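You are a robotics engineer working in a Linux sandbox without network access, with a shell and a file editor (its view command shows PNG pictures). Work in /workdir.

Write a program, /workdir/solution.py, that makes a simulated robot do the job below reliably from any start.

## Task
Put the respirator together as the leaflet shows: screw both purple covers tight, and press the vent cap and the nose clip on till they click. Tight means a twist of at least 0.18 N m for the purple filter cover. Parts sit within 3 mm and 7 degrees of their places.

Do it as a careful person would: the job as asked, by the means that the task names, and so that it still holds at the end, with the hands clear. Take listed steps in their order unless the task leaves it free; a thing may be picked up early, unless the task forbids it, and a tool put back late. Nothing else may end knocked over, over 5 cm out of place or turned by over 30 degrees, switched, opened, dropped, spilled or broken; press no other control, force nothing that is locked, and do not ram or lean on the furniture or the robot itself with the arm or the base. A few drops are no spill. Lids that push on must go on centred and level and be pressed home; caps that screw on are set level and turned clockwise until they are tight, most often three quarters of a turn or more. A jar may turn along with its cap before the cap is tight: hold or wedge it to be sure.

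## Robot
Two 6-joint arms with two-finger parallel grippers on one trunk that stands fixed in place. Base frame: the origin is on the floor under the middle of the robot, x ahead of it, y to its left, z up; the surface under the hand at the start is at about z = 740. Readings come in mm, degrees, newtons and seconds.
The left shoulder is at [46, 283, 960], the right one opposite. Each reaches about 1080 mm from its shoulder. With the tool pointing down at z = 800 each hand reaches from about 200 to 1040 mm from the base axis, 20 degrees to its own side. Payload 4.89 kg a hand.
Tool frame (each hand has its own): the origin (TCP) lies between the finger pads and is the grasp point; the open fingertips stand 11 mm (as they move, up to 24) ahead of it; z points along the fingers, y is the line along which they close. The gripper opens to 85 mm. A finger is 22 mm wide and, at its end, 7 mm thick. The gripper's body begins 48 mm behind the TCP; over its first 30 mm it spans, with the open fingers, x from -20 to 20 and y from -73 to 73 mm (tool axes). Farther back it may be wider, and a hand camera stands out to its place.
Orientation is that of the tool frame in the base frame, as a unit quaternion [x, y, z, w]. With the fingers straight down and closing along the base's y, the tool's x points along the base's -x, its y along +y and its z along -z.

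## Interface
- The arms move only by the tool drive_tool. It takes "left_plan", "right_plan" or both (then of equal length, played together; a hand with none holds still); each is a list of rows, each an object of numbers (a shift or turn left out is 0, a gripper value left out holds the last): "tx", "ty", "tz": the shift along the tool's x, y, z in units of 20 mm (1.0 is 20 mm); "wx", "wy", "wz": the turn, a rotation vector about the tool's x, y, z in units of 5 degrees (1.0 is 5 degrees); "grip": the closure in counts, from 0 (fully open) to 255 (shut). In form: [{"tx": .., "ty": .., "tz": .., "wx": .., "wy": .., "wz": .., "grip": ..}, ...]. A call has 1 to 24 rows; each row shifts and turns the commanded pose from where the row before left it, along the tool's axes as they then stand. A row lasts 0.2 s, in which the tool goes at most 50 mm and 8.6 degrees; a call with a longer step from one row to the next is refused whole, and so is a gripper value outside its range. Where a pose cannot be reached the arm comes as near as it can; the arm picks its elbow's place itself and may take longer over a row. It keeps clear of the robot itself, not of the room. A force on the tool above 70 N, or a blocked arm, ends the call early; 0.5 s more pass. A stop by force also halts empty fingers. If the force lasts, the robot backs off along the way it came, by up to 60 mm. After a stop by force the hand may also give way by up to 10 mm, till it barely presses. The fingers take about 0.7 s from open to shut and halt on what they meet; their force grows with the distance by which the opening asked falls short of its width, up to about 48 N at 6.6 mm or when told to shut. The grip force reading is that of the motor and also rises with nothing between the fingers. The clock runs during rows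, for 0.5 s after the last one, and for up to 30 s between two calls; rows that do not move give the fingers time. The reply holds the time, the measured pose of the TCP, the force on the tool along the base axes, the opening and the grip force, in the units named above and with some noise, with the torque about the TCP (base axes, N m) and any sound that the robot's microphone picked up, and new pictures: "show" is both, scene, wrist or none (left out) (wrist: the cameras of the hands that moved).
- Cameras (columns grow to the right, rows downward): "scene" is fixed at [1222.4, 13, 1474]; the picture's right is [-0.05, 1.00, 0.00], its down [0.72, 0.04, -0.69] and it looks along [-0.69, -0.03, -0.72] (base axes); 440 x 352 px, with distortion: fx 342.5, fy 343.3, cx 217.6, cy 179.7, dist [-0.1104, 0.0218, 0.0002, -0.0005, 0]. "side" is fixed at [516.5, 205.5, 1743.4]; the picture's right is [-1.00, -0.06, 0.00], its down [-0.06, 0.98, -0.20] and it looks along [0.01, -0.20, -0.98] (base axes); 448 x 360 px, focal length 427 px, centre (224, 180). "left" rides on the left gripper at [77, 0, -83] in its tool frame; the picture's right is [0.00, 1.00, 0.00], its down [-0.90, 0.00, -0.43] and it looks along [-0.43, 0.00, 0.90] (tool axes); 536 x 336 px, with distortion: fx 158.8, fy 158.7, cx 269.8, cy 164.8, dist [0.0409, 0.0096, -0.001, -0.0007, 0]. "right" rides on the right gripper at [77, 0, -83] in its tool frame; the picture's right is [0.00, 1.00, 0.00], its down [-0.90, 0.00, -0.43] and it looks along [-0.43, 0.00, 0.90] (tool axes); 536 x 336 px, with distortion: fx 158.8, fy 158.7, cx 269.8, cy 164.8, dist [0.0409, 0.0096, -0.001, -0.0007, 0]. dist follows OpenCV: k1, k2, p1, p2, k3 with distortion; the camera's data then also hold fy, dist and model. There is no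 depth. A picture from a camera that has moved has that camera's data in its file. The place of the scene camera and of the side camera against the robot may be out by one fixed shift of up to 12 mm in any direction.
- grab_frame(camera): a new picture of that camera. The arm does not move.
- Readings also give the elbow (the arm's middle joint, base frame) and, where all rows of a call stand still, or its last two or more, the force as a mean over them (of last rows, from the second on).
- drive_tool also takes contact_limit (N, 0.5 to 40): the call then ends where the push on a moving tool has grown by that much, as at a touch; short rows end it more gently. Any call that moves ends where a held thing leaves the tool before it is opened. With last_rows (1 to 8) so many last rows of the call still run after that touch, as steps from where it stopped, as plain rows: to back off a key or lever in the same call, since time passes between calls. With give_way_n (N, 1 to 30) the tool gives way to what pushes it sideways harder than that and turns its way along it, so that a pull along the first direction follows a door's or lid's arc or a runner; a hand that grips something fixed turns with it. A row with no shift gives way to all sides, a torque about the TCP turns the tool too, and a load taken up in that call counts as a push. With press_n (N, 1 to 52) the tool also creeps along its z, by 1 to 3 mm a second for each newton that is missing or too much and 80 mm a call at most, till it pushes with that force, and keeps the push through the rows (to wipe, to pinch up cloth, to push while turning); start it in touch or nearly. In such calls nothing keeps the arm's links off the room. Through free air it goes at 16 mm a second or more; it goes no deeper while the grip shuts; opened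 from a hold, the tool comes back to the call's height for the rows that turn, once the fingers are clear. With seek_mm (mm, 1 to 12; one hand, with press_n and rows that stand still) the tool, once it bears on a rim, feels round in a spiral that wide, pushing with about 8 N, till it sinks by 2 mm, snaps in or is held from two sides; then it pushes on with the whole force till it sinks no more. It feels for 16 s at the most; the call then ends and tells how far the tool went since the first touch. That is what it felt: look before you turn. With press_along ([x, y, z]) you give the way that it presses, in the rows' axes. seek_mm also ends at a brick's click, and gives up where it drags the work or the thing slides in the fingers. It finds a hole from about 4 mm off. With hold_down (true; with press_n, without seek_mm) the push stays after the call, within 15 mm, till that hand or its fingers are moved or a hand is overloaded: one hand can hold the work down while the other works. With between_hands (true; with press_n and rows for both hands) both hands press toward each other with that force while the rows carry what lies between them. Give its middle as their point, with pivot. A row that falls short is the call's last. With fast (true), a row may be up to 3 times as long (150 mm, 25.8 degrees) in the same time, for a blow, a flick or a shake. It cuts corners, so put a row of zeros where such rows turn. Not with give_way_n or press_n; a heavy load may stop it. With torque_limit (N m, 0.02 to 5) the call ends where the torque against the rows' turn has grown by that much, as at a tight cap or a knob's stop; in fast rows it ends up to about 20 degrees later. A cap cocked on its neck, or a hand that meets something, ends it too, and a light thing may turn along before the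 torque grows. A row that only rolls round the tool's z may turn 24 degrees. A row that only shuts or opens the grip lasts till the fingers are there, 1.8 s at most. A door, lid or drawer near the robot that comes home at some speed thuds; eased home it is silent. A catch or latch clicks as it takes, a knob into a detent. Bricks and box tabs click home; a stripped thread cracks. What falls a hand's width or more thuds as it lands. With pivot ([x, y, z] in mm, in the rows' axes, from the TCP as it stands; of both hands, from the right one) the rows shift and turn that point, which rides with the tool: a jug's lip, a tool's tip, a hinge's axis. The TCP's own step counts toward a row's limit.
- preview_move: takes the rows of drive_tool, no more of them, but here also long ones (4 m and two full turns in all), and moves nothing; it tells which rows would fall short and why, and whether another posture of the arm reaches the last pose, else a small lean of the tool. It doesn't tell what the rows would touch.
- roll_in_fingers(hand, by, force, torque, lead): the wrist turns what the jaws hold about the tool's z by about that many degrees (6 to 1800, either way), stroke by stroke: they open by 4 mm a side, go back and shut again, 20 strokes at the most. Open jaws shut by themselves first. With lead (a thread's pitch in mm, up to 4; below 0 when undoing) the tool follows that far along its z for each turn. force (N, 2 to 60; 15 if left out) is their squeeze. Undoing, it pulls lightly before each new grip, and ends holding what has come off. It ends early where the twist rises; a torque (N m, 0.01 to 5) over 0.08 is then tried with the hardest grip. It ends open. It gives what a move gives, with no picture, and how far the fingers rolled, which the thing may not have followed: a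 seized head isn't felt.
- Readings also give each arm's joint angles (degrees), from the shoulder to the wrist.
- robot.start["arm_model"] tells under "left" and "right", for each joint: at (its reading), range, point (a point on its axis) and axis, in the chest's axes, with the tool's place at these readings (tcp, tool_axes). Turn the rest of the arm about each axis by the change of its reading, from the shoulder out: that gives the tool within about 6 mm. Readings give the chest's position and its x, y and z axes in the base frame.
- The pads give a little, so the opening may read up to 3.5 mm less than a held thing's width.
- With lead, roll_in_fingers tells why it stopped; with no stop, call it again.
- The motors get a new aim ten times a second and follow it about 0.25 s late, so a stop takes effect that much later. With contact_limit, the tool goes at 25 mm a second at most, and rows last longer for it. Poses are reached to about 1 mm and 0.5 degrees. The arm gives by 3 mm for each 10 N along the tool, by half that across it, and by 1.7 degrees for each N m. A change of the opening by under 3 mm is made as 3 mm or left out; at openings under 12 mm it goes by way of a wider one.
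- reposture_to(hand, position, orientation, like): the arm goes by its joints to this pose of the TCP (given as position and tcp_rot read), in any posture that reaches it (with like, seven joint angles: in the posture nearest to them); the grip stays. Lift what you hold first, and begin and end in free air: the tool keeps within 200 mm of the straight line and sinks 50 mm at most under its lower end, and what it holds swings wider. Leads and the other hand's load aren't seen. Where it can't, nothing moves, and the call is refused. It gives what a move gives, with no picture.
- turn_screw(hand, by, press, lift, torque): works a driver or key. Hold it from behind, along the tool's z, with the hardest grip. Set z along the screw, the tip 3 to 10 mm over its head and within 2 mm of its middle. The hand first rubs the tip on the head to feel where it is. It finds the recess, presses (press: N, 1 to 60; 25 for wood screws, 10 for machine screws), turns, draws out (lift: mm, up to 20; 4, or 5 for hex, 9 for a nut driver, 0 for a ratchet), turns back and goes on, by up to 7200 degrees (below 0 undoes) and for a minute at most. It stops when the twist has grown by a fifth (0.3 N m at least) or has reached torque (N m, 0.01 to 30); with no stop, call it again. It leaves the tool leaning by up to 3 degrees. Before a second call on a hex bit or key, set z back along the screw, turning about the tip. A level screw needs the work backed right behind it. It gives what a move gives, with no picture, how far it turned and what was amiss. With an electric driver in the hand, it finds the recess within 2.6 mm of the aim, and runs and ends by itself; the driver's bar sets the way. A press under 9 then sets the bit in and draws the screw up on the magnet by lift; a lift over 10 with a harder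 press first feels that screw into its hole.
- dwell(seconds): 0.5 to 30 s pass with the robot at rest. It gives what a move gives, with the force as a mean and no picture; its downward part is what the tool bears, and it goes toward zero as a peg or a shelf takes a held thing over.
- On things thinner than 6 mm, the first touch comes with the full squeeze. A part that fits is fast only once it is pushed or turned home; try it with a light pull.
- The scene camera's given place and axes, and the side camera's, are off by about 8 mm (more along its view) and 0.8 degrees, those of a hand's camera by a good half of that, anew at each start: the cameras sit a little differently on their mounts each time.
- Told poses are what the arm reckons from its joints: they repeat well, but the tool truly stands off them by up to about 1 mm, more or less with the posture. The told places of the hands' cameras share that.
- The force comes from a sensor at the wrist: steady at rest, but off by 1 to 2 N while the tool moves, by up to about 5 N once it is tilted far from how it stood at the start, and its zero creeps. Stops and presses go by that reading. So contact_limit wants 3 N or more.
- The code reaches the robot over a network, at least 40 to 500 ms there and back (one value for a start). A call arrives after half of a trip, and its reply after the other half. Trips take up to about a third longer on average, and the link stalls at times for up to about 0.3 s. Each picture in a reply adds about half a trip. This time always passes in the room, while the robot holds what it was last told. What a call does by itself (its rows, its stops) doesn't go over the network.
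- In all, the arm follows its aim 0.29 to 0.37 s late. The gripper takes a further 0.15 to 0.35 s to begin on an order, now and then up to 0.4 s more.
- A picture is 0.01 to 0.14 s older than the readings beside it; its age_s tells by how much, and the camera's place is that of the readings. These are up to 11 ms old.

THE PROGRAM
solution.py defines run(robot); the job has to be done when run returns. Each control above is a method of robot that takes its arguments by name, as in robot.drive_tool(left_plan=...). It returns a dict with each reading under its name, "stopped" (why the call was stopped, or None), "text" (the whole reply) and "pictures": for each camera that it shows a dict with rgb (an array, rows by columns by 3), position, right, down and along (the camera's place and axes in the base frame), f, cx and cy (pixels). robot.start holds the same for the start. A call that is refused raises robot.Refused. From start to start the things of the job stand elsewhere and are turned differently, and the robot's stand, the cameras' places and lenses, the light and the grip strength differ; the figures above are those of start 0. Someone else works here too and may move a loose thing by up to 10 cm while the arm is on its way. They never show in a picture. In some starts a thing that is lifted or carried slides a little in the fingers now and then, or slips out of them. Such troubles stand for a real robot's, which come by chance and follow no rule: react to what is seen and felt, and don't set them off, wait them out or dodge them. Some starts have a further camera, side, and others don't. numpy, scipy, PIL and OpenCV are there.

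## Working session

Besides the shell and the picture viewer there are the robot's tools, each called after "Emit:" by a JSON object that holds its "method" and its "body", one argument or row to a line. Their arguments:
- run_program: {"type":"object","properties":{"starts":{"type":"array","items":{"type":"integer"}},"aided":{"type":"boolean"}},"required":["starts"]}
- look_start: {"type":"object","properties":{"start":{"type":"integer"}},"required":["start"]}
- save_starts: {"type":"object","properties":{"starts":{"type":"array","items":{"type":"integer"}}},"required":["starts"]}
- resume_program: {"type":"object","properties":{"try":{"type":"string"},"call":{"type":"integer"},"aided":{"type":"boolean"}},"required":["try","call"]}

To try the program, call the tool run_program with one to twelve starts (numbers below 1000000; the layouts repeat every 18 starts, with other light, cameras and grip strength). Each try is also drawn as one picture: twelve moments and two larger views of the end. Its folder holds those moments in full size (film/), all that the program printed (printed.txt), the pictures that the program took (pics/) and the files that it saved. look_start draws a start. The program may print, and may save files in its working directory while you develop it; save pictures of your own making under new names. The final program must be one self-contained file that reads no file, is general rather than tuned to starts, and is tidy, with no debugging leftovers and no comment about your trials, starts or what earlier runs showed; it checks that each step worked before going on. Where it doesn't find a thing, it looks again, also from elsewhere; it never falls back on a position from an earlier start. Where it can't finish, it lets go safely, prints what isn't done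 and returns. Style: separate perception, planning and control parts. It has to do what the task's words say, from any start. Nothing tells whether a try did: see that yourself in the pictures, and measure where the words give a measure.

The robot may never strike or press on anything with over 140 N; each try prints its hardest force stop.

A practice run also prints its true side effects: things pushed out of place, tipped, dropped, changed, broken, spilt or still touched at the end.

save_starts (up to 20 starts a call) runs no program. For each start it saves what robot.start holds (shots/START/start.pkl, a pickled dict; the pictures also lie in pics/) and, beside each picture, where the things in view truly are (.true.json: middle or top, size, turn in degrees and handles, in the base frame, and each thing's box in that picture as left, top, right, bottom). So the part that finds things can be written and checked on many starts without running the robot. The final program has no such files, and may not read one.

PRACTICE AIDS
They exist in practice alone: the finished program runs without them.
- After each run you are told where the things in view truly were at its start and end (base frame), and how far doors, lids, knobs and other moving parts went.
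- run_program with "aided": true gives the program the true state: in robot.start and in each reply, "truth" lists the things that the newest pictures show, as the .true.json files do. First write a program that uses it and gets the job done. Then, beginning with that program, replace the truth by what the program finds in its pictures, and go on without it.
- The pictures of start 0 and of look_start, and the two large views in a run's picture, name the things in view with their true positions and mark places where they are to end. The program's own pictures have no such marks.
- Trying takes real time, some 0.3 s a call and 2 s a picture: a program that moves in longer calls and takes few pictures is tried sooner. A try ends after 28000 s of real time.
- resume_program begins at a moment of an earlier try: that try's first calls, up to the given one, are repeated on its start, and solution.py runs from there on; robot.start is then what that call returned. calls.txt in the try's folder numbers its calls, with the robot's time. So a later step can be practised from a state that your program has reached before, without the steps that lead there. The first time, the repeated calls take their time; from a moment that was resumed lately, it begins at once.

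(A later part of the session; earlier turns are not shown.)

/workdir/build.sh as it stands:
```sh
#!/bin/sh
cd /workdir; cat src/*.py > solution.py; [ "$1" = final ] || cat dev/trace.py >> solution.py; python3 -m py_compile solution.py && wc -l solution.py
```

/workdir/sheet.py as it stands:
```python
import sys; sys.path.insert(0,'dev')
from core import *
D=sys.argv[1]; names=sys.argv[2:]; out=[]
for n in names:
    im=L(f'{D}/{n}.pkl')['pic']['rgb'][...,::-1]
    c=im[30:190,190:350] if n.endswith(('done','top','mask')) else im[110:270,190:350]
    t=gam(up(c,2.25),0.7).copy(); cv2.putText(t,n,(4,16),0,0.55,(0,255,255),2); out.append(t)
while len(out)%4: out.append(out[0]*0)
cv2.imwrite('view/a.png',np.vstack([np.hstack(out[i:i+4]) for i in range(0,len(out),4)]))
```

Emit:
{"method": "run_program", "body": {
  "starts": [5004,1,9,13,16,17],
  "aided": true
}}

```text
start 5004: the program ran to its end; ended at 85 s after 49 calls; force stops 0; side effects: none; picture: runs/056_start5004/film.png
truly, at the start (base frame, mm): respirator mask middle [643.0, -133.0, 789.0], turned 138.0 degrees; blue valve disc middle [897.0, 109.0, 754.0], turned 109.0 degrees; blue valve disc middle [504.0, 35.0, 754.0], turned 28.0 degrees; blue valve disc middle [712.0, -4.0, 754.0], turned -107.0 degrees; orange sealing ring middle [649.0, 100.0, 759.0], turned -135.0 degrees; grey filter cartridge middle [806.0, 201.0, 762.0], turned -36.0 degrees; white filter disc middle [745.0, 139.0, 759.0], turned -135.0 degrees; orange sealing ring middle [437.0, -112.0, 759.0], turned -135.0 degrees; grey filter cartridge middle [340.0, -170.0, 762.0], turned 132.0 degrees; white filter disc middle [398.0, -207.0, 759.0], turned -135.0 degrees; purple filter cover middle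 [813.0, 6.0, 769.0], turned 67.0 degrees; purple filter cover middle [489.0, -278.0, 769.0], turned -147.0 degrees; silver vent cap middle [773.0, -73.0, 759.0], turned 140.0 degrees; yellow nose clip middle [426.0, -339.0, 755.0], turned 155.0 degrees; leaflet middle [770.0, -317.0, 873.0], turned -133.0 degrees; teal project board middle [610.0, -73.0, 748.0], turned -135.0 degrees
truly, at the end (base frame, mm): respirator mask middle [643.0, -133.0, 789.0], turned 138.0 degrees; blue valve disc middle [897.0, 109.0, 754.0], turned 109.0 degrees; blue valve disc middle [504.0, 35.0, 754.0], turned 28.0 degrees; blue valve disc middle [712.0, -4.0, 754.0], turned -107.0 degrees; orange sealing ring middle [649.0, 100.0, 759.0], turned -135.0 degrees; grey filter cartridge middle [806.0, 201.0, 762.0], turned -36.0 degrees; white filter disc middle [745.0, 139.0, 759.0], turned -135.0 degrees; orange sealing ring middle [437.0, -112.0, 759.0], turned -135.0 degrees; grey filter cartridge middle [340.0, -170.0, 762.0], turned 132.0 degrees; white filter disc middle [398.0, -207.0, 759.0], turned -135.0 degrees; purple filter cover middle [813.0, 6.0, 769.0], turned 67.0 degrees; purple filter cover middle [489.0, -278.0, 769.0], turned -147.0 degrees; silver vent cap middle [773.0, -73.0, 759.0], turned 140.0 degrees; yellow nose clip middle [426.0, -339.0, 755.0], turned 155.0 degrees
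start [618. -80. 749. 225.   0.   0.]
above [610. -72. 749. 225.   0.   0.]
sweep [610. -72. 749. 225.   0.   0.]
again [610. -72. 749. 225.   0.   0.]

start 1: the program ran to its end; ended at 95 s after 49 calls; force stops 0; side effects: none; picture: runs/056_start1/film.png
truly, at the start (base frame, mm): respirator mask middle [783.0, -42.0, 789.0], turned -115.0 degrees; blue valve disc middle [895.0, 31.0, 754.0], turned -107.0 degrees; blue valve disc middle [454.0, -58.0, 751.0], turned 72.0 degrees; blue valve disc middle [438.0, -153.0, 754.0], turned -154.0 degrees; orange sealing ring middle [755.0, 136.0, 759.0], turned -135.0 degrees; grey filter cartridge middle [639.0, -165.0, 762.0], turned -119.0 degrees; white filter disc middle [851.0, 175.0, 759.0], turned -135.0 degrees; orange sealing ring middle [543.0, -76.0, 759.0], turned -135.0 degrees; grey filter cartridge middle [710.0, -229.0, 762.0], turned 120.0 degrees; white filter disc middle [504.0, -172.0, 759.0], turned -135.0 degrees; purple filter cover middle [890.0, 259.0, 769.0], turned 175.0 degrees; purple filter cover middle [550.0, -320.0, 769.0], turned 10.0 degrees; silver vent cap middle [1018.0, 54.0, 759.0], turned -17.0 degrees; yellow nose clip middle [651.0, 47.0, 755.0], turned -62.0 degrees; leaflet middle [906.0, -268.0, 873.0], turned -134.0 degrees; teal project board middle [716.0, -37.0, 748.0], turned -135.0 degrees
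truly, at the end (base frame, mm): respirator mask middle [783.0, -42.0, 789.0], turned -115.0 degrees; blue valve disc middle [895.0, 31.0, 754.0], turned -107.0 degrees; blue valve disc middle [454.0, -58.0, 751.0], turned 72.0 degrees; blue valve disc middle [438.0, -153.0, 754.0], turned -154.0 degrees; orange sealing ring middle [755.0, 136.0, 759.0], turned -135.0 degrees; grey filter cartridge middle [639.0, -165.0, 762.0], turned -119.0 degrees; white filter disc middle [851.0, 175.0, 759.0], turned -135.0 degrees; orange sealing ring middle [543.0, -76.0, 759.0], turned -135.0 degrees; grey filter cartridge middle [710.0, -229.0, 762.0], turned 120.0 degrees; white filter disc middle [504.0, -172.0, 759.0], turned -135.0 degrees; purple filter cover middle [890.0, 259.0, 769.0], turned 175.0 degrees; purple filter cover middle [550.0, -320.0, 769.0], turned 10.0 degrees; silver vent cap middle [1018.0, 54.0, 759.0], turned -17.0 degrees; yellow nose clip middle [651.0, 47.0, 755.0], turned -62.0 degrees
start [722. -40. 749. 225.   0.   0.]
above [706. -48. 749. 225.   0.   0.]
sweep [722. -32. 749. 225.   0.   0.]
again [706. -48. 749. 225.   0.   0.]

start 9: the program ran to its end; ended at 85 s after 49 calls; force stops 0; side effects: none; picture: runs/056_start9/film.png
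truly, at the start (base frame, mm): respirator mask middle [752.0, -144.0, 789.0], turned -135.0 degrees; blue valve disc middle [890.0, 165.0, 754.0], turned -112.0 degrees; blue valve disc middle [827.0, 163.0, 754.0], turned 148.0 degrees; blue valve disc middle [723.0, 12.0, 754.0], turned -150.0 degrees; orange sealing ring middle [755.0, 65.0, 759.0], turned -135.0 degrees; grey filter cartridge middle [826.0, -6.0, 762.0], turned -135.0 degrees; white filter disc middle [851.0, 104.0, 759.0], turned -135.0 degrees; orange sealing ring middle [543.0, -147.0, 759.0], turned -135.0 degrees; grey filter cartridge middle [595.0, -213.0, 762.0], turned -92.0 degrees; white filter disc middle [504.0, -243.0, 759.0], turned -135.0 degrees; purple filter cover middle [977.0, 10.0, 769.0], turned -59.0 degrees; purple filter cover middle [438.0, -301.0, 769.0], turned 12.0 degrees; silver vent cap middle [658.0, 59.0, 759.0], turned -71.0 degrees; yellow nose clip middle [532.0, -394.0, 755.0], turned 97.0 degrees; teal project board middle [716.0, -108.0, 748.0], turned -135.0 degrees
truly, at the end (base frame, mm): respirator mask middle [752.0, -144.0, 789.0], turned -135.0 degrees; blue valve disc middle [890.0, 165.0, 754.0], turned -112.0 degrees; blue valve disc middle [827.0, 163.0, 754.0], turned 148.0 degrees; blue valve disc middle [723.0, 12.0, 754.0], turned -150.0 degrees; orange sealing ring middle [755.0, 65.0, 759.0], turned -135.0 degrees; grey filter cartridge middle [826.0, -6.0, 762.0], turned -135.0 degrees; white filter disc middle [851.0, 104.0, 759.0], turned -135.0 degrees; orange sealing ring middle [543.0, -147.0, 759.0], turned -135.0 degrees; grey filter cartridge middle [595.0, -213.0, 762.0], turned -92.0 degrees; white filter disc middle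 [504.0, -243.0, 759.0], turned -135.0 degrees; purple filter cover middle [977.0, 10.0, 769.0], turned -59.0 degrees; purple filter cover middle [438.0, -301.0, 769.0], turned 12.0 degrees; silver vent cap middle [658.0, 59.0, 759.0], turned -71.0 degrees; yellow nose clip middle [532.0, -394.0, 755.0], turned 97.0 degrees
start [ 714. -104.  749.  225.    0.    0.]
above [ 706. -112.  749.  225.    0.    0.]
sweep [ 722. -112.  749.  225.    0.    0.]
again [ 706. -112.  749.  225.    0.    0.]

start 13: the program ran to its end; ended at 80 s after 49 calls; force stops 0; side effects: none; picture: runs/056_start13/film.png
truly, at the start (base frame, mm): respirator mask middle [678.0, 103.0, 789.0], turned 135.0 degrees; blue valve disc middle [836.0, 255.0, 754.0], turned 73.0 degrees; blue valve disc middle [648.0, -44.0, 754.0], turned 96.0 degrees; blue valve disc middle [360.0, -8.0, 754.0], turned -164.0 degrees; orange sealing ring middle [684.0, 277.0, 759.0], turned -135.0 degrees; grey filter cartridge middle [504.0, 163.0, 762.0], turned -92.0 degrees; white filter disc middle [780.0, 316.0, 759.0], turned -135.0 degrees; orange sealing ring middle [472.0, 65.0, 759.0], turned -135.0 degrees; grey filter cartridge middle [445.0, -165.0, 762.0], turned -114.0 degrees; white filter disc middle [433.0, -30.0, 759.0], turned -135.0 degrees; purple filter cover middle [945.0, 197.0, 769.0], turned 100.0 degrees; purple filter cover middle [517.0, -73.0, 769.0], turned 52.0 degrees; silver vent cap middle [644.0, 230.0, 759.0], turned -123.0 degrees; yellow nose clip middle [600.0, -6.0, 755.0], turned -168.0 degrees; leaflet middle [837.0, -117.0, 873.0], turned -141.0 degrees; teal project board middle [646.0, 104.0, 748.0], turned -135.0 degrees
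truly, at the end (base frame, mm): respirator mask middle [678.0, 103.0, 789.0], turned 135.0 degrees; blue valve disc middle [836.0, 255.0, 754.0], turned 73.0 degrees; blue valve disc middle [648.0, -44.0, 754.0], turned 96.0 degrees; blue valve disc middle [360.0, -8.0, 754.0], turned -164.0 degrees; orange sealing ring middle [684.0, 277.0, 759.0], turned -135.0 degrees; grey filter cartridge middle [504.0, 163.0, 762.0], turned -92.0 degrees; white filter disc middle [780.0, 316.0, 759.0], turned -135.0 degrees; orange sealing ring middle [472.0, 65.0, 759.0], turned -135.0 degrees; grey filter cartridge middle [445.0, -165.0, 762.0], turned -114.0 degrees; white filter disc middle [433.0, -30.0, 759.0], turned -135.0 degrees; purple filter cover middle [945.0, 197.0, 769.0], turned 100.0 degrees; purple filter cover middle [517.0, -73.0, 769.0], turned 52.0 degrees; silver vent cap middle [644.0, 230.0, 759.0], turned -123.0 degrees; yellow nose clip middle [600.0, -6.0, 755.0], turned -168.0 degrees
start [642.  104.  749.  226.5   0.    0. ]
above [650.  96. 749. 225.   0.   0.]
sweep [642.  104.  749.  226.5   0.    0. ]
again [650.  96. 749. 225.   0.   0.]

start 16: the program ran to its end; ended at 82 s after 49 calls; force stops 0; side effects: none; picture: runs/056_start16/film.png
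truly, at the start (base frame, mm): respirator mask middle [716.0, -108.0, 789.0], turned -135.0 degrees; blue valve disc middle [696.0, 48.0, 754.0], turned -135.0 degrees; blue valve disc middle [534.0, -227.0, 754.0], turned -47.0 degrees; blue valve disc middle [631.0, -13.0, 754.0], turned -65.0 degrees; orange sealing ring middle [720.0, 100.0, 759.0], turned -135.0 degrees; grey filter cartridge middle [791.0, 30.0, 762.0], turned -135.0 degrees; white filter disc middle [815.0, 139.0, 759.0], turned -135.0 degrees; orange sealing ring middle [508.0, -112.0, 759.0], turned -135.0 degrees; grey filter cartridge middle [572.0, -299.0, 762.0], turned 47.0 degrees; white filter disc middle [469.0, -207.0, 759.0], turned -135.0 degrees; purple filter cover middle [984.0, 52.0, 769.0], turned -90.0 degrees; purple filter cover middle [394.0, -151.0, 769.0], turned 50.0 degrees; silver vent cap middle [594.0, -157.0, 759.0], turned 6.0 degrees; yellow nose clip middle [617.0, -237.0, 755.0], turned 168.0 degrees; leaflet middle [932.0, -259.0, 873.0], turned -130.0 degrees; teal project board middle [681.0, -73.0, 748.0], turned -135.0 degrees
truly, at the end (base frame, mm): respirator mask middle [716.0, -108.0, 789.0], turned -135.0 degrees; blue valve disc middle [696.0, 48.0, 754.0], turned -135.0 degrees; blue valve disc middle [534.0, -227.0, 754.0], turned -47.0 degrees; blue valve disc middle [631.0, -13.0, 754.0], turned -65.0 degrees; orange sealing ring middle [720.0, 100.0, 759.0], turned -135.0 degrees; grey filter cartridge middle [791.0, 30.0, 762.0], turned -135.0 degrees; white filter disc middle [815.0, 139.0, 759.0], turned -135.0 degrees; orange sealing ring middle [508.0, -112.0, 759.0], turned -135.0 degrees; grey filter cartridge middle [572.0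, -299.0, 762.0], turned 47.0 degrees; white filter disc middle [469.0, -207.0, 759.0], turned -135.0 degrees; purple filter cover middle [984.0, 52.0, 769.0], turned -90.0 degrees; purple filter cover middle [394.0, -151.0, 769.0], turned 50.0 degrees; silver vent cap middle [594.0, -157.0, 759.0], turned 6.0 degrees; yellow nose clip middle [617.0, -237.0, 755.0], turned 168.0 degrees
start [698. -72. 749. 225.   0.   0.]
above [674. -72. 749. 225.   0.   0.]
sweep [674. -72. 749. 225.   0.   0.]
again [674. -72. 749. 225.   0.   0.]

start 17: the program ran to its end; ended at 86 s after 49 calls; force stops 0; side effects: none; picture: runs/056_start17/film.png
truly, at the start (base frame, mm): respirator mask middle [752.0, -2.0, 789.0], turned -135.0 degrees; blue valve disc middle [649.0, 127.0, 754.0], turned 143.0 degrees; blue valve disc middle [576.0, -168.0, 754.0], turned -60.0 degrees; blue valve disc middle [502.0, -184.0, 754.0], turned 103.0 degrees; orange sealing ring middle [755.0, 206.0, 759.0], turned -135.0 degrees; grey filter cartridge middle [875.0, 342.0, 762.0], turned -163.0 degrees; white filter disc middle [851.0, 245.0, 759.0], turned -135.0 degrees; orange sealing ring middle [543.0, -6.0, 759.0], turned -135.0 degrees; grey filter cartridge middle [629.0, -120.0, 762.0], turned -158.0 degrees; white filter disc middle [504.0, -101.0, 759.0], turned -135.0 degrees; purple filter cover middle [945.0, 112.0, 769.0], turned -158.0 degrees; purple filter cover middle [548.0, -252.0, 769.0], turned -46.0 degrees; silver vent cap middle [840.0, 123.0, 759.0], turned -68.0 degrees; yellow nose clip middle [436.0, -127.0, 755.0], turned -90.0 degrees; leaflet middle [880.0, -240.0, 873.0], turned -139.0 degrees; teal project board middle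 [716.0, 33.0, 748.0], turned -135.0 degrees
truly, at the end (base frame, mm): respirator mask middle [752.0, -2.0, 789.0], turned -135.0 degrees; blue valve disc middle [649.0, 127.0, 754.0], turned 143.0 degrees; blue valve disc middle [576.0, -168.0, 754.0], turned -60.0 degrees; blue valve disc middle [502.0, -184.0, 754.0], turned 103.0 degrees; orange sealing ring middle [755.0, 206.0, 759.0], turned -135.0 degrees; grey filter cartridge middle [875.0, 342.0, 762.0], turned -163.0 degrees; white filter disc middle [851.0, 245.0, 759.0], turned -135.0 degrees; orange sealing ring middle [543.0, -6.0, 759.0], turned -135.0 degrees; grey filter cartridge middle [629.0, -120.0, 762.0], turned -158.0 degrees; white filter disc middle [504.0, -101.0, 759.0], turned -135.0 degrees; purple filter cover middle [945.0, 112.0, 769.0], turned -158.0 degrees; purple filter cover middle [548.0, -252.0, 769.0], turned -46.0 degrees; silver vent cap middle [840.0, 123.0, 759.0], turned -68.0 degrees; yellow nose clip middle [436.0, -127.0, 755.0], turned -90.0 degrees
start [706.  32. 749. 225.   0.   0.]
above [714.  32. 749. 225.   0.   0.]
sweep [714.  32. 749. 225.   0.   0.]
again [714.  32. 749. 225.   0.   0.]
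```

```bash
cd /workdir && ./build.sh final && cp solution.py keep/solution_057.py && cp -r src keep/src_057 && ls runs/051_start5003/pics | grep -c png; ls runs/051_start5003; ls runs/051_start5003/pics | grep png | tr '\n' ' ' | cut -c1-300; echo; cut -c1-150 runs/051_start5003/calls.txt | sed -n 1,6p; cat dev/sheet.py
```

```text
1478 solution.py
99
calls.txt
film
film.png
pics
printed.txt
solution.py
000_left.png 000_right.png 000_scene.png 000_side.png 005_right.png 008_right.png 012_right.png 018_left.png 021_left.png 025_left.png 029_left.png 033_left.png 036_left.png 040_left.png 043_left.png 047_left.png 050_left.png 054_left.png 057_left.png 061_left.png 064_left.png 070_right.png 074_righ

1 3.6 s drive_tool
2 5.8 s drive_tool
3 6.9 s dwell
4 7.0 s grab_frame
5 8.9 s drive_tool
6 10.0 s dwell
import sys
from PIL import Image
d,out,cols,k=sys.argv[1],sys.argv[2],int(sys.argv[3]),float(sys.argv[4])
import glob
files=[glob.glob(f'{d}/pics/{n}_*.png')[0] for n in sys.argv[5:]]
ims=[Image.open(f).convert('RGB') for f in files]
ims=[i.resize((int(i.width*k),int(i.height*k)),Image.BICUBIC) for i in ims]
w,h=ims[0].size
S=Image.new('RGB',(w*cols,h*((len(ims)+cols-1)//cols)))
for n,i in enumerate(ims): S.paste(i,(w*(n%cols),h*(n//cols)))
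S.save(out)
```

```bash
cd /workdir && python3 - <<'E'
import glob,json,numpy as np
from PIL import Image, ImageDraw
rows=[]
for s in (5003,5012):
    fs=sorted(glob.glob(f'runs/051_start{s}/pics/*.png'))[4:]
    print(s,len(fs))
    # pictures between 50% and 80% of the run
    ims=[]
    for f in fs[int(.45*len(fs)):int(.85*len(fs)):2]:
        im=Image.open(f).convert('RGB').crop((200,20,340,160)); ImageDraw.Draw(im).text((2,2),f.split('/')[-1][:3],fill='red'); ims.append(im)
    rows+=ims[:20]+[Image.new('RGB',(140,140))]*(20-len(ims[:20]))
W=Image.new('RGB',(1400,560))
for i,im in enumerate(rows): W.paste(im,(140*(i%10),140*(i//10)))
W.save('view/a.png')
E
```

```text
5003 95
5012 95
```

View /workdir/view/a.png

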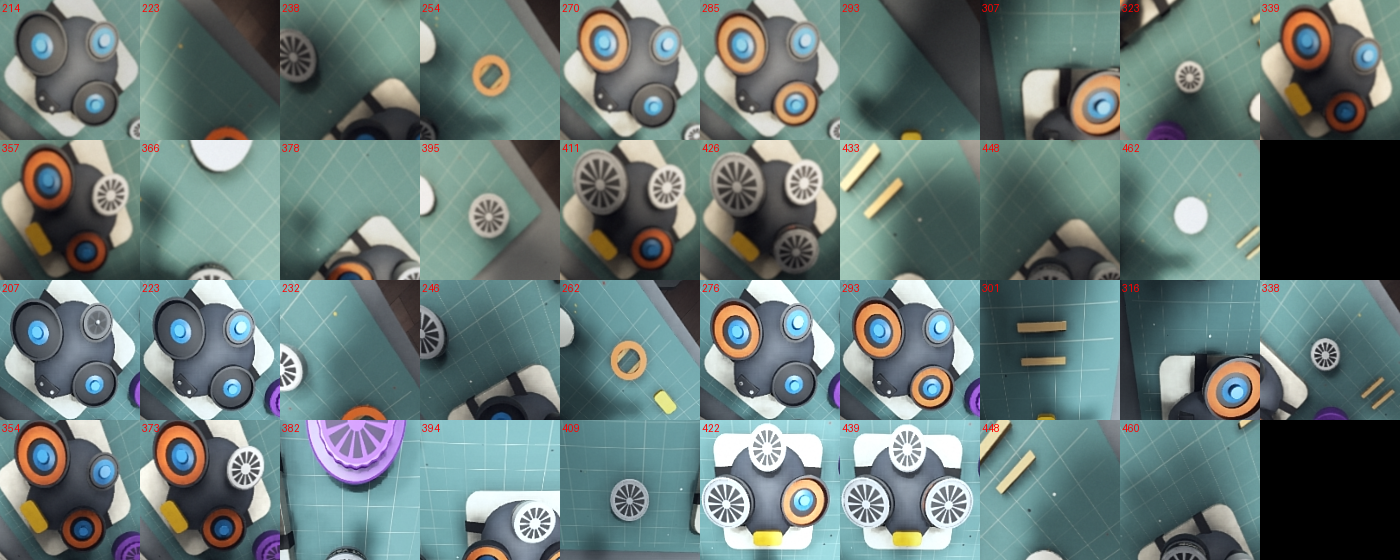

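Emit:
{"method": "run_program", "body": {
  "starts": [6001,6002,6003,6004,6005,6006,6007,6008,6009,6010,6011,6012]
}}

```text
start 6001: the program ran to its end; ended at 897 s after 564 calls; force stops 0; side effects: none; picture: runs/057_start6001/film.png
truly, at the start (base frame, mm): respirator mask middle [681.0, -2.0, 789.0], turned -135.0 degrees; blue valve disc middle [900.0, 237.0, 754.0], turned 41.0 degrees; blue valve disc middle [392.0, -28.0, 754.0], turned -59.0 degrees; blue valve disc middle [539.0, 98.0, 754.0], turned 49.0 degrees; orange sealing ring middle [684.0, 206.0, 759.0], turned -135.0 degrees; grey filter cartridge middle [748.0, 156.0, 762.0], turned 162.0 degrees; white filter disc middle [780.0, 245.0, 759.0], turned -135.0 degrees; orange sealing ring middle [472.0, -6.0, 759.0], turned -135.0 degrees; grey filter cartridge middle [472.0, -239.0, 762.0], turned -146.0 degrees; white filter disc middle [433.0, -101.0, 759.0], turned -135.0 degrees; purple filter cover middle [595.0, 128.0, 769.0], turned -142.0 degrees; purple filter cover middle [382.0, -165.0, 769.0], turned 49.0 degrees; silver vent cap middle [710.0, 296.0, 759.0], turned 133.0 degrees; yellow nose clip middle [598.0, -191.0, 755.0], turned -20.0 degrees; teal project board middle [646.0, 33.0, 748.0], turned -135.0 degrees; leaflet middle [853.0, -197.0, 873.0], turned -132.0 degrees
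truly, at the end (base frame, mm): respirator mask middle [681.0, -3.0, 789.0], turned -134.0 degrees; blue valve disc middle [712.0, 30.0, 822.0], turned 39.0 degrees; blue valve disc middle [643.0, 33.0, 824.0], turned -54.0 degrees; blue valve disc middle [649.0, -36.0, 822.0], turned 45.0 degrees; orange sealing ring middle [649.0, -37.0, 819.0], turned -128.0 degrees; grey filter cartridge middle [649.0, -37.0, 835.0], turned 163.0 degrees; white filter disc middle [649.0, -36.0, 848.0], turned -141.0 degrees; orange sealing ring middle [713.0, 30.0, 819.0], turned -134.0 degrees; grey filter cartridge middle [713.0, 31.0, 835.0], turned -150.0 degrees; white filter disc middle [712.0, 31.0, 848.0], turned -140.0 degrees; purple filter cover middle [649.0, -36.0, 843.0], turned -148.0 degrees; purple filter cover middle [713.0, 30.0, 843.0], turned 35.0 degrees; silver vent cap middle [643.0, 33.0, 824.0], turned 129.0 degrees; yellow nose clip middle [714.0, -35.0, 817.0], turned 47.0 degrees

start 6002: the program ran to its end; ended at 1042 s after 602 calls; force stops 0; side effects: none; picture: runs/057_start6002/film.png
truly, at the start (base frame, mm): respirator mask middle [710.0, -111.0, 789.0], turned -135.0 degrees; blue valve disc middle [713.0, 188.0, 754.0], turned 141.0 degrees; blue valve disc middle [493.0, -18.0, 752.0], turned -119.0 degrees; blue valve disc middle [400.0, -168.0, 754.0], turned 145.0 degrees; orange sealing ring middle [713.0, 97.0, 759.0], turned -135.0 degrees; grey filter cartridge middle [849.0, -63.0, 762.0], turned -46.0 degrees; white filter disc middle [809.0, 137.0, 759.0], turned -135.0 degrees; orange sealing ring middle [502.0, -115.0, 759.0], turned -135.0 degrees; grey filter cartridge middle [614.0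, -256.0, 762.0], turned 28.0 degrees; white filter disc middle [463.0, -211.0, 759.0], turned -135.0 degrees; purple filter cover middle [769.0, 25.0, 769.0], turned 65.0 degrees; purple filter cover middle [383.0, -261.0, 769.0], turned -43.0 degrees; silver vent cap middle [658.0, 17.0, 759.0], turned 166.0 degrees; yellow nose clip middle [562.0, -56.0, 755.0], turned 43.0 degrees; leaflet middle [875.0, -320.0, 873.0], turned -130.0 degrees; teal project board middle [675.0, -76.0, 748.0], turned -135.0 degrees
truly, at the end (base frame, mm): respirator mask middle [711.0, -111.0, 789.0], turned -135.0 degrees; blue valve disc middle [743.0, -78.0, 822.0], turned 161.0 degrees; blue valve disc middle [678.0, -143.0, 822.0], turned -113.0 degrees; blue valve disc middle [674.0, -74.0, 824.0], turned 155.0 degrees; orange sealing ring middle [679.0, -144.0, 819.0], turned -116.0 degrees; grey filter cartridge middle [679.0, -143.0, 835.0], turned -46.0 degrees; white filter disc middle [743.0, -78.0, 848.0], turned -114.0 degrees; orange sealing ring middle [743.0, -79.0, 819.0], turned -138.0 degrees; grey filter cartridge middle [744.0, -78.0, 835.0], turned 28.0 degrees; white filter disc middle [678.0, -143.0, 848.0], turned -136.0 degrees; purple filter cover middle [678.0, -143.0, 843.0], turned 58.0 degrees; purple filter cover middle [743.0, -78.0, 843.0], turned -62.0 degrees; silver vent cap middle [674.0, -74.0, 824.0], turned -168.0 degrees; yellow nose clip middle [743.0, -143.0, 817.0], turned 45.0 degrees

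start 6003: the program ran to its end; ended at 1099 s after 605 calls; force stops 0; side effects: none; picture: runs/057_start6003/film.png
truly, at the start (base frame, mm): respirator mask middle [752.0, -144.0, 789.0], turned -135.0 degrees; blue valve disc middle [890.0, 165.0, 754.0], turned -112.0 degrees; blue valve disc middle [827.0, 163.0, 754.0], turned 148.0 degrees; blue valve disc middle [723.0, 12.0, 754.0], turned -150.0 degrees; orange sealing ring middle [755.0, 65.0, 759.0], turned -135.0 degrees; grey filter cartridge middle [826.0, -6.0, 762.0], turned -135.0 degrees; white filter disc middle [851.0, 104.0, 759.0], turned -135.0 degrees; orange sealing ring middle [543.0, -147.0, 759.0], turned -135.0 degrees; grey filter cartridge middle [595.0, -213.0, 762.0], turned -92.0 degrees; white filter disc middle [504.0, -243.0, 759.0], turned -135.0 degrees; purple filter cover middle [977.0, 10.0, 769.0], turned -59.0 degrees; purple filter cover middle [438.0, -301.0, 769.0], turned 12.0 degrees; silver vent cap middle [658.0, 59.0, 759.0], turned -71.0 degrees; yellow nose clip middle [532.0, -394.0, 755.0], turned 97.0 degrees; teal project board middle [716.0, -108.0, 748.0], turned -135.0 degrees; leaflet middle [985.0, -251.0, 873.0], turned -140.0 degrees
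truly, at the end (base frame, mm): respirator mask middle [749.0, -144.0, 789.0], turned -135.0 degrees; blue valve disc middle [712.0, -107.0, 824.0], turned -113.0 degrees; blue valve disc middle [782.0, -111.0, 822.0], turned 145.0 degrees; blue valve disc middle [716.0, -176.0, 822.0], turned -72.0 degrees; orange sealing ring middle [718.0, -176.0, 819.0], turned -91.0 degrees; grey filter cartridge middle [717.0, -176.0, 835.0], turned -140.0 degrees; white filter disc middle [782.0, -112.0, 848.0], turned -124.0 degrees; orange sealing ring middle [782.0, -112.0, 819.0], turned -135.0 degrees; grey filter cartridge middle [782.0, -111.0, 835.0], turned -87.0 degrees; white filter disc middle [716.0, -176.0, 848.0], turned -147.0 degrees; purple filter cover middle [717.0, -176.0, 843.0], turned -84.0 degrees; purple filter cover middle [782.0, -111.0, 843.0], turned 4.0 degrees; silver vent cap middle [712.0, -107.0, 824.0], turned 9.0 degrees; yellow nose clip middle [782.0, -176.0, 817.0], turned 45.0 degrees

start 6004: the program ran to its end; ended at 1398 s after 691 calls; force stops 0; side effects: none; picture: runs/057_start6004/film.png
truly, at the start (base frame, mm): respirator mask middle [716.0, -37.0, 789.0], turned -135.0 degrees; blue valve disc middle [433.0, -63.0, 754.0], turned 96.0 degrees; blue valve disc middle [635.0, -256.0, 754.0], turned 48.0 degrees; blue valve disc middle [565.0, 125.0, 751.0], turned 63.0 degrees; orange sealing ring middle [720.0, 171.0, 759.0], turned -135.0 degrees; grey filter cartridge middle [660.0, 110.0, 762.0], turned -175.0 degrees; white filter disc middle [815.0, 210.0, 759.0], turned -135.0 degrees; orange sealing ring middle [508.0, -41.0, 759.0], turned -135.0 degrees; grey filter cartridge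 middle [658.0, -170.0, 762.0], turned 33.0 degrees; white filter disc middle [469.0, -136.0, 759.0], turned -135.0 degrees; purple filter cover middle [983.0, 170.0, 769.0], turned -108.0 degrees; purple filter cover middle [477.0, -237.0, 769.0], turned -53.0 degrees; silver vent cap middle [769.0, 99.0, 759.0], turned 94.0 degrees; yellow nose clip middle [538.0, -156.0, 755.0], turned -13.0 degrees; teal project board middle [681.0, -2.0, 748.0], turned -135.0 degrees; leaflet middle [857.0, -256.0, 873.0], turned -137.0 degrees
truly, at the end (base frame, mm): respirator mask middle [717.0, -37.0, 789.0], turned -135.0 degrees; blue valve disc middle [680.0, 0.0, 824.0], turned 90.0 degrees; blue valve disc middle [749.0, -4.0, 822.0], turned 41.0 degrees; blue valve disc middle [684.0, -69.0, 822.0], turned 68.0 degrees; orange sealing ring middle [685.0, -70.0, 819.0], turned -131.0 degrees; grey filter cartridge middle [685.0, -69.0, 835.0], turned -171.0 degrees; white filter disc middle [684.0, -69.0, 848.0], turned -130.0 degrees; orange sealing ring middle [749.0, -5.0, 819.0], turned -138.0 degrees; grey filter cartridge middle [750.0, -4.0, 835.0], turned 39.0 degrees; white filter disc middle [749.0, -4.0, 848.0], turned -131.0 degrees; purple filter cover middle [749.0, -4.0, 843.0], turned -131.0 degrees; purple filter cover middle [684.0, -69.0, 843.0], turned -69.0 degrees; silver vent cap middle [680.0, 0.0, 824.0], turned 99.0 degrees; yellow nose clip middle [749.0, -69.0, 817.0], turned 45.0 degrees

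start 6005: the program ran to its end; ended at 1008 s after 609 calls; force stops 0; side effects: none; picture: runs/057_start6005/film.png
truly, at the start (base frame, mm): respirator mask middle [752.0, -73.0, 789.0], turned -135.0 degrees; blue valve disc middle [653.0, -133.0, 754.0], turned -20.0 degrees; blue valve disc middle [710.0, -250.0, 754.0], turned -180.0 degrees; blue valve disc middle [660.0, 112.0, 754.0], turned -93.0 degrees; orange sealing ring middle [755.0, 136.0, 759.0], turned -135.0 degrees; grey filter cartridge middle [805.0, 255.0, 762.0], turned 12.0 degrees; white filter disc middle [851.0, 175.0, 759.0], turned -135.0 degrees; orange sealing ring middle [543.0, -76.0, 759.0], turned -135.0 degrees; grey filter cartridge middle [626.0, -190.0, 762.0], turned 139.0 degrees; white filter disc middle [504.0, -172.0, 759.0], turned -135.0 degrees; purple filter cover middle [907.0, 60.0, 769.0], turned 72.0 degrees; purple filter cover middle [598.0, -342.0, 769.0], turned -93.0 degrees; silver vent cap middle [847.0, -7.0, 759.0], turned 117.0 degrees; yellow nose clip middle [550.0, 27.0, 755.0], turned -50.0 degrees; leaflet middle [943.0, -251.0, 873.0], turned -126.0 degrees; teal project board middle [716.0, -37.0, 748.0], turned -135.0 degrees
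truly, at the end (base frame, mm): respirator mask middle [751.0, -73.0, 789.0], turned -135.0 degrees; blue valve disc middle [718.0, -105.0, 822.0], turned -17.0 degrees; blue valve disc middle [784.0, -40.0, 822.0], turned -179.0 degrees; blue valve disc middle [715.0, -35.0, 824.0], turned -58.0 degrees; orange sealing ring middle [719.0, -106.0, 819.0], turned -130.0 degrees; grey filter cartridge middle [784.0, -41.0, 835.0], turned 46.0 degrees; white filter disc middle [718.0, -105.0, 848.0], turned -132.0 degrees; orange sealing ring middle [784.0, -42.0, 819.0], turned -134.0 degrees; grey filter cartridge middle [719.0, -105.0, 835.0], turned 144.0 degrees; white filter disc middle [785.0, -41.0, 848.0], turned -130.0 degrees; purple filter cover middle [811.0, -1.0, 780.0], turned 145.0 degrees; purple filter cover middle [719.0, -105.0, 843.0], turned -100.0 degrees; silver vent cap middle [715.0, -36.0, 824.0], turned 125.0 degrees; yellow nose clip middle [784.0, -106.0, 817.0], turned -135.0 degrees
Stopped: the filter cover is not where it was seen. Not done: filter cover (second cup).

start 6006: the program ran to its end; ended at 1125 s after 697 calls; force stops 1, the hardest at 70 N; side effects: none; picture: runs/057_start6006/film.png
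truly, at the start (base frame, mm): respirator mask middle [716.0, -108.0, 789.0], turned -135.0 degrees; blue valve disc middle [758.0, 189.0, 754.0], turned -157.0 degrees; blue valve disc middle [904.0, -22.0, 754.0], turned 78.0 degrees; blue valve disc middle [679.0, -243.0, 754.0], turned -118.0 degrees; orange sealing ring middle [720.0, 100.0, 759.0], turned -135.0 degrees; grey filter cartridge middle [805.0, -2.0, 762.0], turned -150.0 degrees; white filter disc middle [815.0, 139.0, 759.0], turned -135.0 degrees; orange sealing ring middle [508.0, -112.0, 759.0], turned -135.0 degrees; grey filter cartridge middle [582.0, -216.0, 762.0], turned -125.0 degrees; white filter disc middle [469.0, -207.0, 759.0], turned -135.0 degrees; purple filter cover middle [834.0, 222.0, 769.0], turned -133.0 degrees; purple filter cover middle [406.0, -171.0, 769.0], turned -45.0 degrees; silver vent cap middle [964.0, 96.0, 759.0], turned -76.0 degrees; yellow nose clip middle [590.0, -371.0, 755.0], turned 50.0 degrees; leaflet middle [846.0, -316.0, 873.0], turned -135.0 degrees; teal project board middle [681.0, -73.0, 748.0], turned -135.0 degrees
truly, at the end (base frame, mm): respirator mask middle [714.0, -108.0, 789.0], turned -135.0 degrees; blue valve disc middle [677.0, -72.0, 824.0], turned -123.0 degrees; blue valve disc middle [682.0, -141.0, 822.0], turned 59.0 degrees; blue valve disc middle [746.0, -76.0, 822.0], turned -134.0 degrees; orange sealing ring middle [682.0, -141.0, 819.0], turned 50.0 degrees; grey filter cartridge middle [683.0, -141.0, 835.0], turned -154.0 degrees; white filter disc middle [682.0, -141.0, 848.0], turned -131.0 degrees; orange sealing ring middle [747.0, -76.0, 819.0], turned -139.0 degrees; grey filter cartridge middle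 [747.0, -75.0, 835.0], turned -130.0 degrees; white filter disc middle [746.0, -75.0, 848.0], turned -132.0 degrees; purple filter cover middle [747.0, -76.0, 843.0], turned -147.0 degrees; purple filter cover middle [682.0, -141.0, 843.0], turned -61.0 degrees; silver vent cap middle [677.0, -72.0, 824.0], turned -110.0 degrees; yellow nose clip middle [747.0, -141.0, 817.0], turned 46.0 degrees

start 6007: the program ran to its end; ended at 1027 s after 599 calls; force stops 1, the hardest at 70 N; side effects: none; picture: runs/057_start6007/film.png
truly, at the start (base frame, mm): respirator mask middle [678.0, 103.0, 789.0], turned 135.0 degrees; blue valve disc middle [836.0, 255.0, 754.0], turned 73.0 degrees; blue valve disc middle [648.0, -44.0, 754.0], turned 96.0 degrees; blue valve disc middle [360.0, -8.0, 754.0], turned -164.0 degrees; orange sealing ring middle [684.0, 277.0, 759.0], turned -135.0 degrees; grey filter cartridge middle [504.0, 163.0, 762.0], turned -92.0 degrees; white filter disc middle [780.0, 316.0, 759.0], turned -135.0 degrees; orange sealing ring middle [472.0, 65.0, 759.0], turned -135.0 degrees; grey filter cartridge middle [445.0, -165.0, 762.0], turned -114.0 degrees; white filter disc middle [433.0, -30.0, 759.0], turned -135.0 degrees; purple filter cover middle [945.0, 197.0, 769.0], turned 100.0 degrees; purple filter cover middle [517.0, -73.0, 769.0], turned 52.0 degrees; silver vent cap middle [644.0, 230.0, 759.0], turned -123.0 degrees; yellow nose clip middle [600.0, -6.0, 755.0], turned -168.0 degrees; leaflet middle [837.0, -117.0, 873.0], turned -141.0 degrees; teal project board middle [646.0, 104.0, 748.0], turned -135.0 degrees
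truly, at the end (base frame, mm): respirator mask middle [678.0, 102.0, 789.0], turned 135.0 degrees; blue valve disc middle [710.0, 69.0, 822.0], turned 77.0 degrees; blue valve disc middle [645.0, 134.0, 822.0], turned 92.0 degrees; blue valve disc middle [715.0, 138.0, 824.0], turned -157.0 degrees; orange sealing ring middle [645.0, 134.0, 819.0], turned -137.0 degrees; grey filter cartridge middle [711.0, 69.0, 835.0], turned -87.0 degrees; white filter disc middle [646.0, 133.0, 848.0], turned -141.0 degrees; orange sealing ring middle [709.0, 69.0, 819.0], turned -142.0 degrees; grey filter cartridge middle [646.0, 134.0, 835.0], turned -120.0 degrees; white filter disc middle [710.0, 68.0, 848.0], turned -142.0 degrees; purple filter cover middle [710.0, 69.0, 843.0], turned 87.0 degrees; purple filter cover middle [645.0, 134.0, 843.0], turned 24.0 degrees; silver vent cap middle [715.0, 139.0, 824.0], turned -122.0 degrees; yellow nose clip middle [645.0, 69.0, 817.0], turned 135.0 degrees

start 6008: the program ran to its end; ended at 923 s after 577 calls; force stops 0; side effects: none; picture: runs/057_start6008/film.png
truly, at the start (base frame, mm): respirator mask middle [716.0, -108.0, 789.0], turned -135.0 degrees; blue valve disc middle [614.0, -156.0, 754.0], turned -4.0 degrees; blue valve disc middle [468.0, -40.0, 750.0], turned 130.0 degrees; blue valve disc middle [540.0, -54.0, 754.0], turned -60.0 degrees; orange sealing ring middle [720.0, 100.0, 759.0], turned -135.0 degrees; grey filter cartridge middle [637.0, 21.0, 762.0], turned 116.0 degrees; white filter disc middle [815.0, 139.0, 759.0], turned -135.0 degrees; orange sealing ring middle [508.0, -112.0, 759.0], turned -135.0 degrees; grey filter cartridge middle [421.0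, -260.0, 762.0], turned 66.0 degrees; white filter disc middle [469.0, -207.0, 759.0], turned -135.0 degrees; purple filter cover middle [955.0, 133.0, 769.0], turned -75.0 degrees; purple filter cover middle [381.0, -172.0, 769.0], turned -28.0 degrees; silver vent cap middle [862.0, -8.0, 759.0], turned 28.0 degrees; yellow nose clip middle [588.0, -367.0, 755.0], turned 166.0 degrees; leaflet middle [932.0, -268.0, 873.0], turned -124.0 degrees; teal project board middle [681.0, -73.0, 748.0], turned -135.0 degrees
truly, at the end (base frame, mm): respirator mask middle [716.0, -108.0, 789.0], turned -135.0 degrees; blue valve disc middle [684.0, -140.0, 822.0], turned 7.0 degrees; blue valve disc middle [680.0, -71.0, 824.0], turned 120.0 degrees; blue valve disc middle [748.0, -75.0, 822.0], turned -48.0 degrees; orange sealing ring middle [684.0, -141.0, 819.0], turned -99.0 degrees; grey filter cartridge middle [684.0, -140.0, 835.0], turned 151.0 degrees; white filter disc middle [684.0, -141.0, 848.0], turned -100.0 degrees; orange sealing ring middle [749.0, -76.0, 819.0], turned -130.0 degrees; grey filter cartridge middle [750.0, -76.0, 835.0], turned 71.0 degrees; white filter disc middle [749.0, -75.0, 848.0], turned -143.0 degrees; purple filter cover middle [683.0, -140.0, 843.0], turned -88.0 degrees; purple filter cover middle [749.0, -76.0, 843.0], turned -48.0 degrees; silver vent cap middle [680.0, -71.0, 824.0], turned 27.0 degrees; yellow nose clip middle [749.0, -141.0, 817.0], turned -135.0 degrees

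start 6009: the program ran to its end; ended at 1049 s after 588 calls; force stops 0; side effects: none; picture: runs/057_start6009/film.png
truly, at the start (base frame, mm): respirator mask middle [681.0, -73.0, 789.0], turned -135.0 degrees; blue valve disc middle [909.0, 161.0, 754.0], turned -72.0 degrees; blue valve disc middle [708.0, 235.0, 754.0], turned -19.0 degrees; blue valve disc middle [409.0, -100.0, 754.0], turned 36.0 degrees; orange sealing ring middle [684.0, 136.0, 759.0], turned -135.0 degrees; grey filter cartridge middle [795.0, 37.0, 762.0], turned -24.0 degrees; white filter disc middle [780.0, 175.0, 759.0], turned -135.0 degrees; orange sealing ring middle [472.0, -76.0, 759.0], turned -135.0 degrees; grey filter cartridge middle [502.0, 17.0, 762.0], turned 150.0 degrees; white filter disc middle [433.0, -172.0, 759.0], turned -135.0 degrees; purple filter cover middle [799.0, 266.0, 769.0], turned -48.0 degrees; purple filter cover middle [559.0, -245.0, 769.0], turned 53.0 degrees; silver vent cap middle [827.0, -37.0, 759.0], turned -49.0 degrees; yellow nose clip middle [600.0, 88.0, 755.0], turned 114.0 degrees; leaflet middle [869.0, -230.0, 873.0], turned -132.0 degrees; teal project board middle [646.0, -37.0, 748.0], turned -135.0 degrees
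truly, at the end (base frame, mm): respirator mask middle [681.0, -72.0, 789.0], turned -135.0 degrees; blue valve disc middle [645.0, -36.0, 824.0], turned -74.0 degrees; blue valve disc middle [649.0, -104.0, 822.0], turned 38.0 degrees; orange sealing ring middle [648.0, -104.0, 819.0], turned -132.0 degrees; grey filter cartridge middle [649.0, -105.0, 835.0], turned -30.0 degrees; white filter disc middle [650.0, -105.0, 848.0], turned -132.0 degrees; orange sealing ring middle [713.0, -41.0, 819.0], turned -128.0 degrees; grey filter cartridge middle [714.0, -40.0, 835.0], turned 150.0 degrees; white filter disc middle [714.0, -39.0, 848.0], turned -130.0 degrees; purple filter cover middle [714.0, -40.0, 843.0], turned -54.0 degrees; purple filter cover middle [649.0, -105.0, 843.0], turned 35.0 degrees; silver vent cap middle [645.0, -35.0, 824.0], turned -49.0 degrees; yellow nose clip middle [714.0, -105.0, 817.0], turned 45.0 degrees

start 6010: the program ran to its end; ended at 984 s after 627 calls; force stops 1, the hardest at 70 N; side effects: none; picture: runs/057_start6010/film.png
truly, at the start (base frame, mm): respirator mask middle [716.0, -108.0, 789.0], turned -135.0 degrees; blue valve disc middle [696.0, 48.0, 754.0], turned -135.0 degrees; blue valve disc middle [534.0, -227.0, 754.0], turned -47.0 degrees; blue valve disc middle [631.0, -13.0, 754.0], turned -65.0 degrees; orange sealing ring middle [720.0, 100.0, 759.0], turned -135.0 degrees; grey filter cartridge middle [791.0, 30.0, 762.0], turned -135.0 degrees; white filter disc middle [815.0, 139.0, 759.0], turned -135.0 degrees; orange sealing ring middle [508.0, -112.0, 759.0], turned -135.0 degrees; grey filter cartridge middle [572.0, -299.0, 762.0], turned 47.0 degrees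; white filter disc middle [469.0, -207.0, 759.0], turned -135.0 degrees; purple filter cover middle [984.0, 52.0, 769.0], turned -90.0 degrees; purple filter cover middle [394.0, -151.0, 769.0], turned 50.0 degrees; silver vent cap middle [594.0, -157.0, 759.0], turned 6.0 degrees; yellow nose clip middle [617.0, -237.0, 755.0], turned 168.0 degrees; teal project board middle [681.0, -73.0, 748.0], turned -135.0 degrees
truly, at the end (base frame, mm): respirator mask middle [716.0, -109.0, 789.0], turned -136.0 degrees; blue valve disc middle [748.0, -76.0, 822.0], turned -103.0 degrees; blue valve disc middle [679.0, -71.0, 824.0], turned -37.0 degrees; blue valve disc middle [683.0, -140.0, 822.0], turned -66.0 degrees; orange sealing ring middle [683.0, -141.0, 819.0], turned -120.0 degrees; grey filter cartridge middle [683.0, -141.0, 835.0], turned -126.0 degrees; white filter disc middle [683.0, -141.0, 848.0], turned -127.0 degrees; orange sealing ring middle [748.0, -76.0, 819.0], turned -113.0 degrees; grey filter cartridge middle [749.0, -76.0, 835.0], turned 51.0 degrees; white filter disc middle [748.0, -75.0, 848.0], turned -148.0 degrees; purple filter cover middle [683.0, -141.0, 843.0], turned -137.0 degrees; purple filter cover middle [749.0, -77.0, 843.0], turned 37.0 degrees; silver vent cap middle [679.0, -71.0, 824.0], turned 5.0 degrees; yellow nose clip middle [748.0, -142.0, 817.0], turned -136.0 degrees

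start 6011: the program ran to its end; ended at 1076 s after 598 calls; force stops 0; side effects: none; picture: runs/057_start6011/film.png
truly, at the start (base frame, mm): respirator mask middle [752.0, -2.0, 789.0], turned -135.0 degrees; blue valve disc middle [649.0, 127.0, 754.0], turned 143.0 degrees; blue valve disc middle [576.0, -168.0, 754.0], turned -60.0 degrees; blue valve disc middle [502.0, -184.0, 754.0], turned 103.0 degrees; orange sealing ring middle [755.0, 206.0, 759.0], turned -135.0 degrees; grey filter cartridge middle [875.0, 342.0, 762.0], turned -163.0 degrees; white filter disc middle [851.0, 245.0, 759.0], turned -135.0 degrees; orange sealing ring middle [543.0, -6.0, 759.0], turned -135.0 degrees; grey filter cartridge middle [629.0, -120.0, 762.0], turned -158.0 degrees; white filter disc middle [504.0, -101.0, 759.0], turned -135.0 degrees; purple filter cover middle [945.0, 112.0, 769.0], turned -158.0 degrees; purple filter cover middle [548.0, -252.0, 769.0], turned -46.0 degrees; silver vent cap middle [840.0, 123.0, 759.0], turned -68.0 degrees; yellow nose clip middle [436.0, -127.0, 755.0], turned -90.0 degrees; leaflet middle [880.0, -240.0, 873.0], turned -139.0 degrees; teal project board middle [716.0, 33.0, 748.0], turned -135.0 degrees
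truly, at the end (base frame, mm): respirator mask middle [751.0, -2.0, 789.0], turned -135.0 degrees; blue valve disc middle [718.0, -34.0, 822.0], turned 149.0 degrees; blue valve disc middle [784.0, 30.0, 822.0], turned -54.0 degrees; blue valve disc middle [714.0, 35.0, 824.0], turned 112.0 degrees; orange sealing ring middle [717.0, -35.0, 819.0], turned -138.0 degrees; grey filter cartridge middle [784.0, 30.0, 835.0], turned -158.0 degrees; white filter disc middle [718.0, -35.0, 848.0], turned -142.0 degrees; orange sealing ring middle [783.0, 29.0, 819.0], turned -138.0 degrees; grey filter cartridge middle [719.0, -34.0, 835.0], turned -164.0 degrees; white filter disc middle [784.0, 29.0, 848.0], turned -142.0 degrees; purple filter cover middle [718.0, -35.0, 843.0], turned -169.0 degrees; purple filter cover middle [783.0, 30.0, 843.0], turned -65.0 degrees; silver vent cap middle [714.0, 35.0, 824.0], turned -83.0 degrees; yellow nose clip middle [783.0, -35.0, 817.0], turned -136.0 degrees

start 6012: the program ran to its end; ended at 910 s after 563 calls; force stops 1, the hardest at 70 N; side effects: none; picture: runs/057_start6012/film.png
truly, at the start (base frame, mm): respirator mask middle [643.0, -133.0, 789.0], turned 138.0 degrees; blue valve disc middle [897.0, 109.0, 754.0], turned 109.0 degrees; blue valve disc middle [504.0, 35.0, 754.0], turned 28.0 degrees; blue valve disc middle [712.0, -4.0, 754.0], turned -107.0 degrees; orange sealing ring middle [649.0, 100.0, 759.0], turned -135.0 degrees; grey filter cartridge middle [806.0, 201.0, 762.0], turned -36.0 degrees; white filter disc middle [745.0, 139.0, 759.0], turned -135.0 degrees; orange sealing ring middle [437.0, -112.0, 759.0], turned -135.0 degrees; grey filter cartridge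 middle [340.0, -170.0, 762.0], turned 132.0 degrees; white filter disc middle [398.0, -207.0, 759.0], turned -135.0 degrees; purple filter cover middle [813.0, 6.0, 769.0], turned 67.0 degrees; purple filter cover middle [489.0, -278.0, 769.0], turned -147.0 degrees; silver vent cap middle [773.0, -73.0, 759.0], turned 140.0 degrees; yellow nose clip middle [426.0, -339.0, 755.0], turned 155.0 degrees; leaflet middle [770.0, -317.0, 873.0], turned -133.0 degrees; teal project board middle [610.0, -73.0, 748.0], turned -135.0 degrees
truly, at the end (base frame, mm): respirator mask middle [642.0, -133.0, 789.0], turned 138.0 degrees; blue valve disc middle [677.0, -95.0, 824.0], turned 108.0 degrees; blue valve disc middle [608.0, -102.0, 822.0], turned 15.0 degrees; blue valve disc middle [676.0, -163.0, 822.0], turned -110.0 degrees; orange sealing ring middle [677.0, -164.0, 819.0], turned -143.0 degrees; grey filter cartridge middle [677.0, -164.0, 835.0], turned -43.0 degrees; white filter disc middle [609.0, -102.0, 848.0], turned -137.0 degrees; orange sealing ring middle [608.0, -103.0, 819.0], turned -143.0 degrees; grey filter cartridge middle [609.0, -102.0, 835.0], turned 135.0 degrees; white filter disc middle [677.0, -163.0, 848.0], turned -140.0 degrees; purple filter cover middle [608.0, -102.0, 843.0], turned 52.0 degrees; purple filter cover middle [676.0, -164.0, 843.0], turned -164.0 degrees; silver vent cap middle [677.0, -94.0, 824.0], turned 132.0 degrees; yellow nose clip middle [611.0, -167.0, 817.0], turned 138.0 degrees
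```

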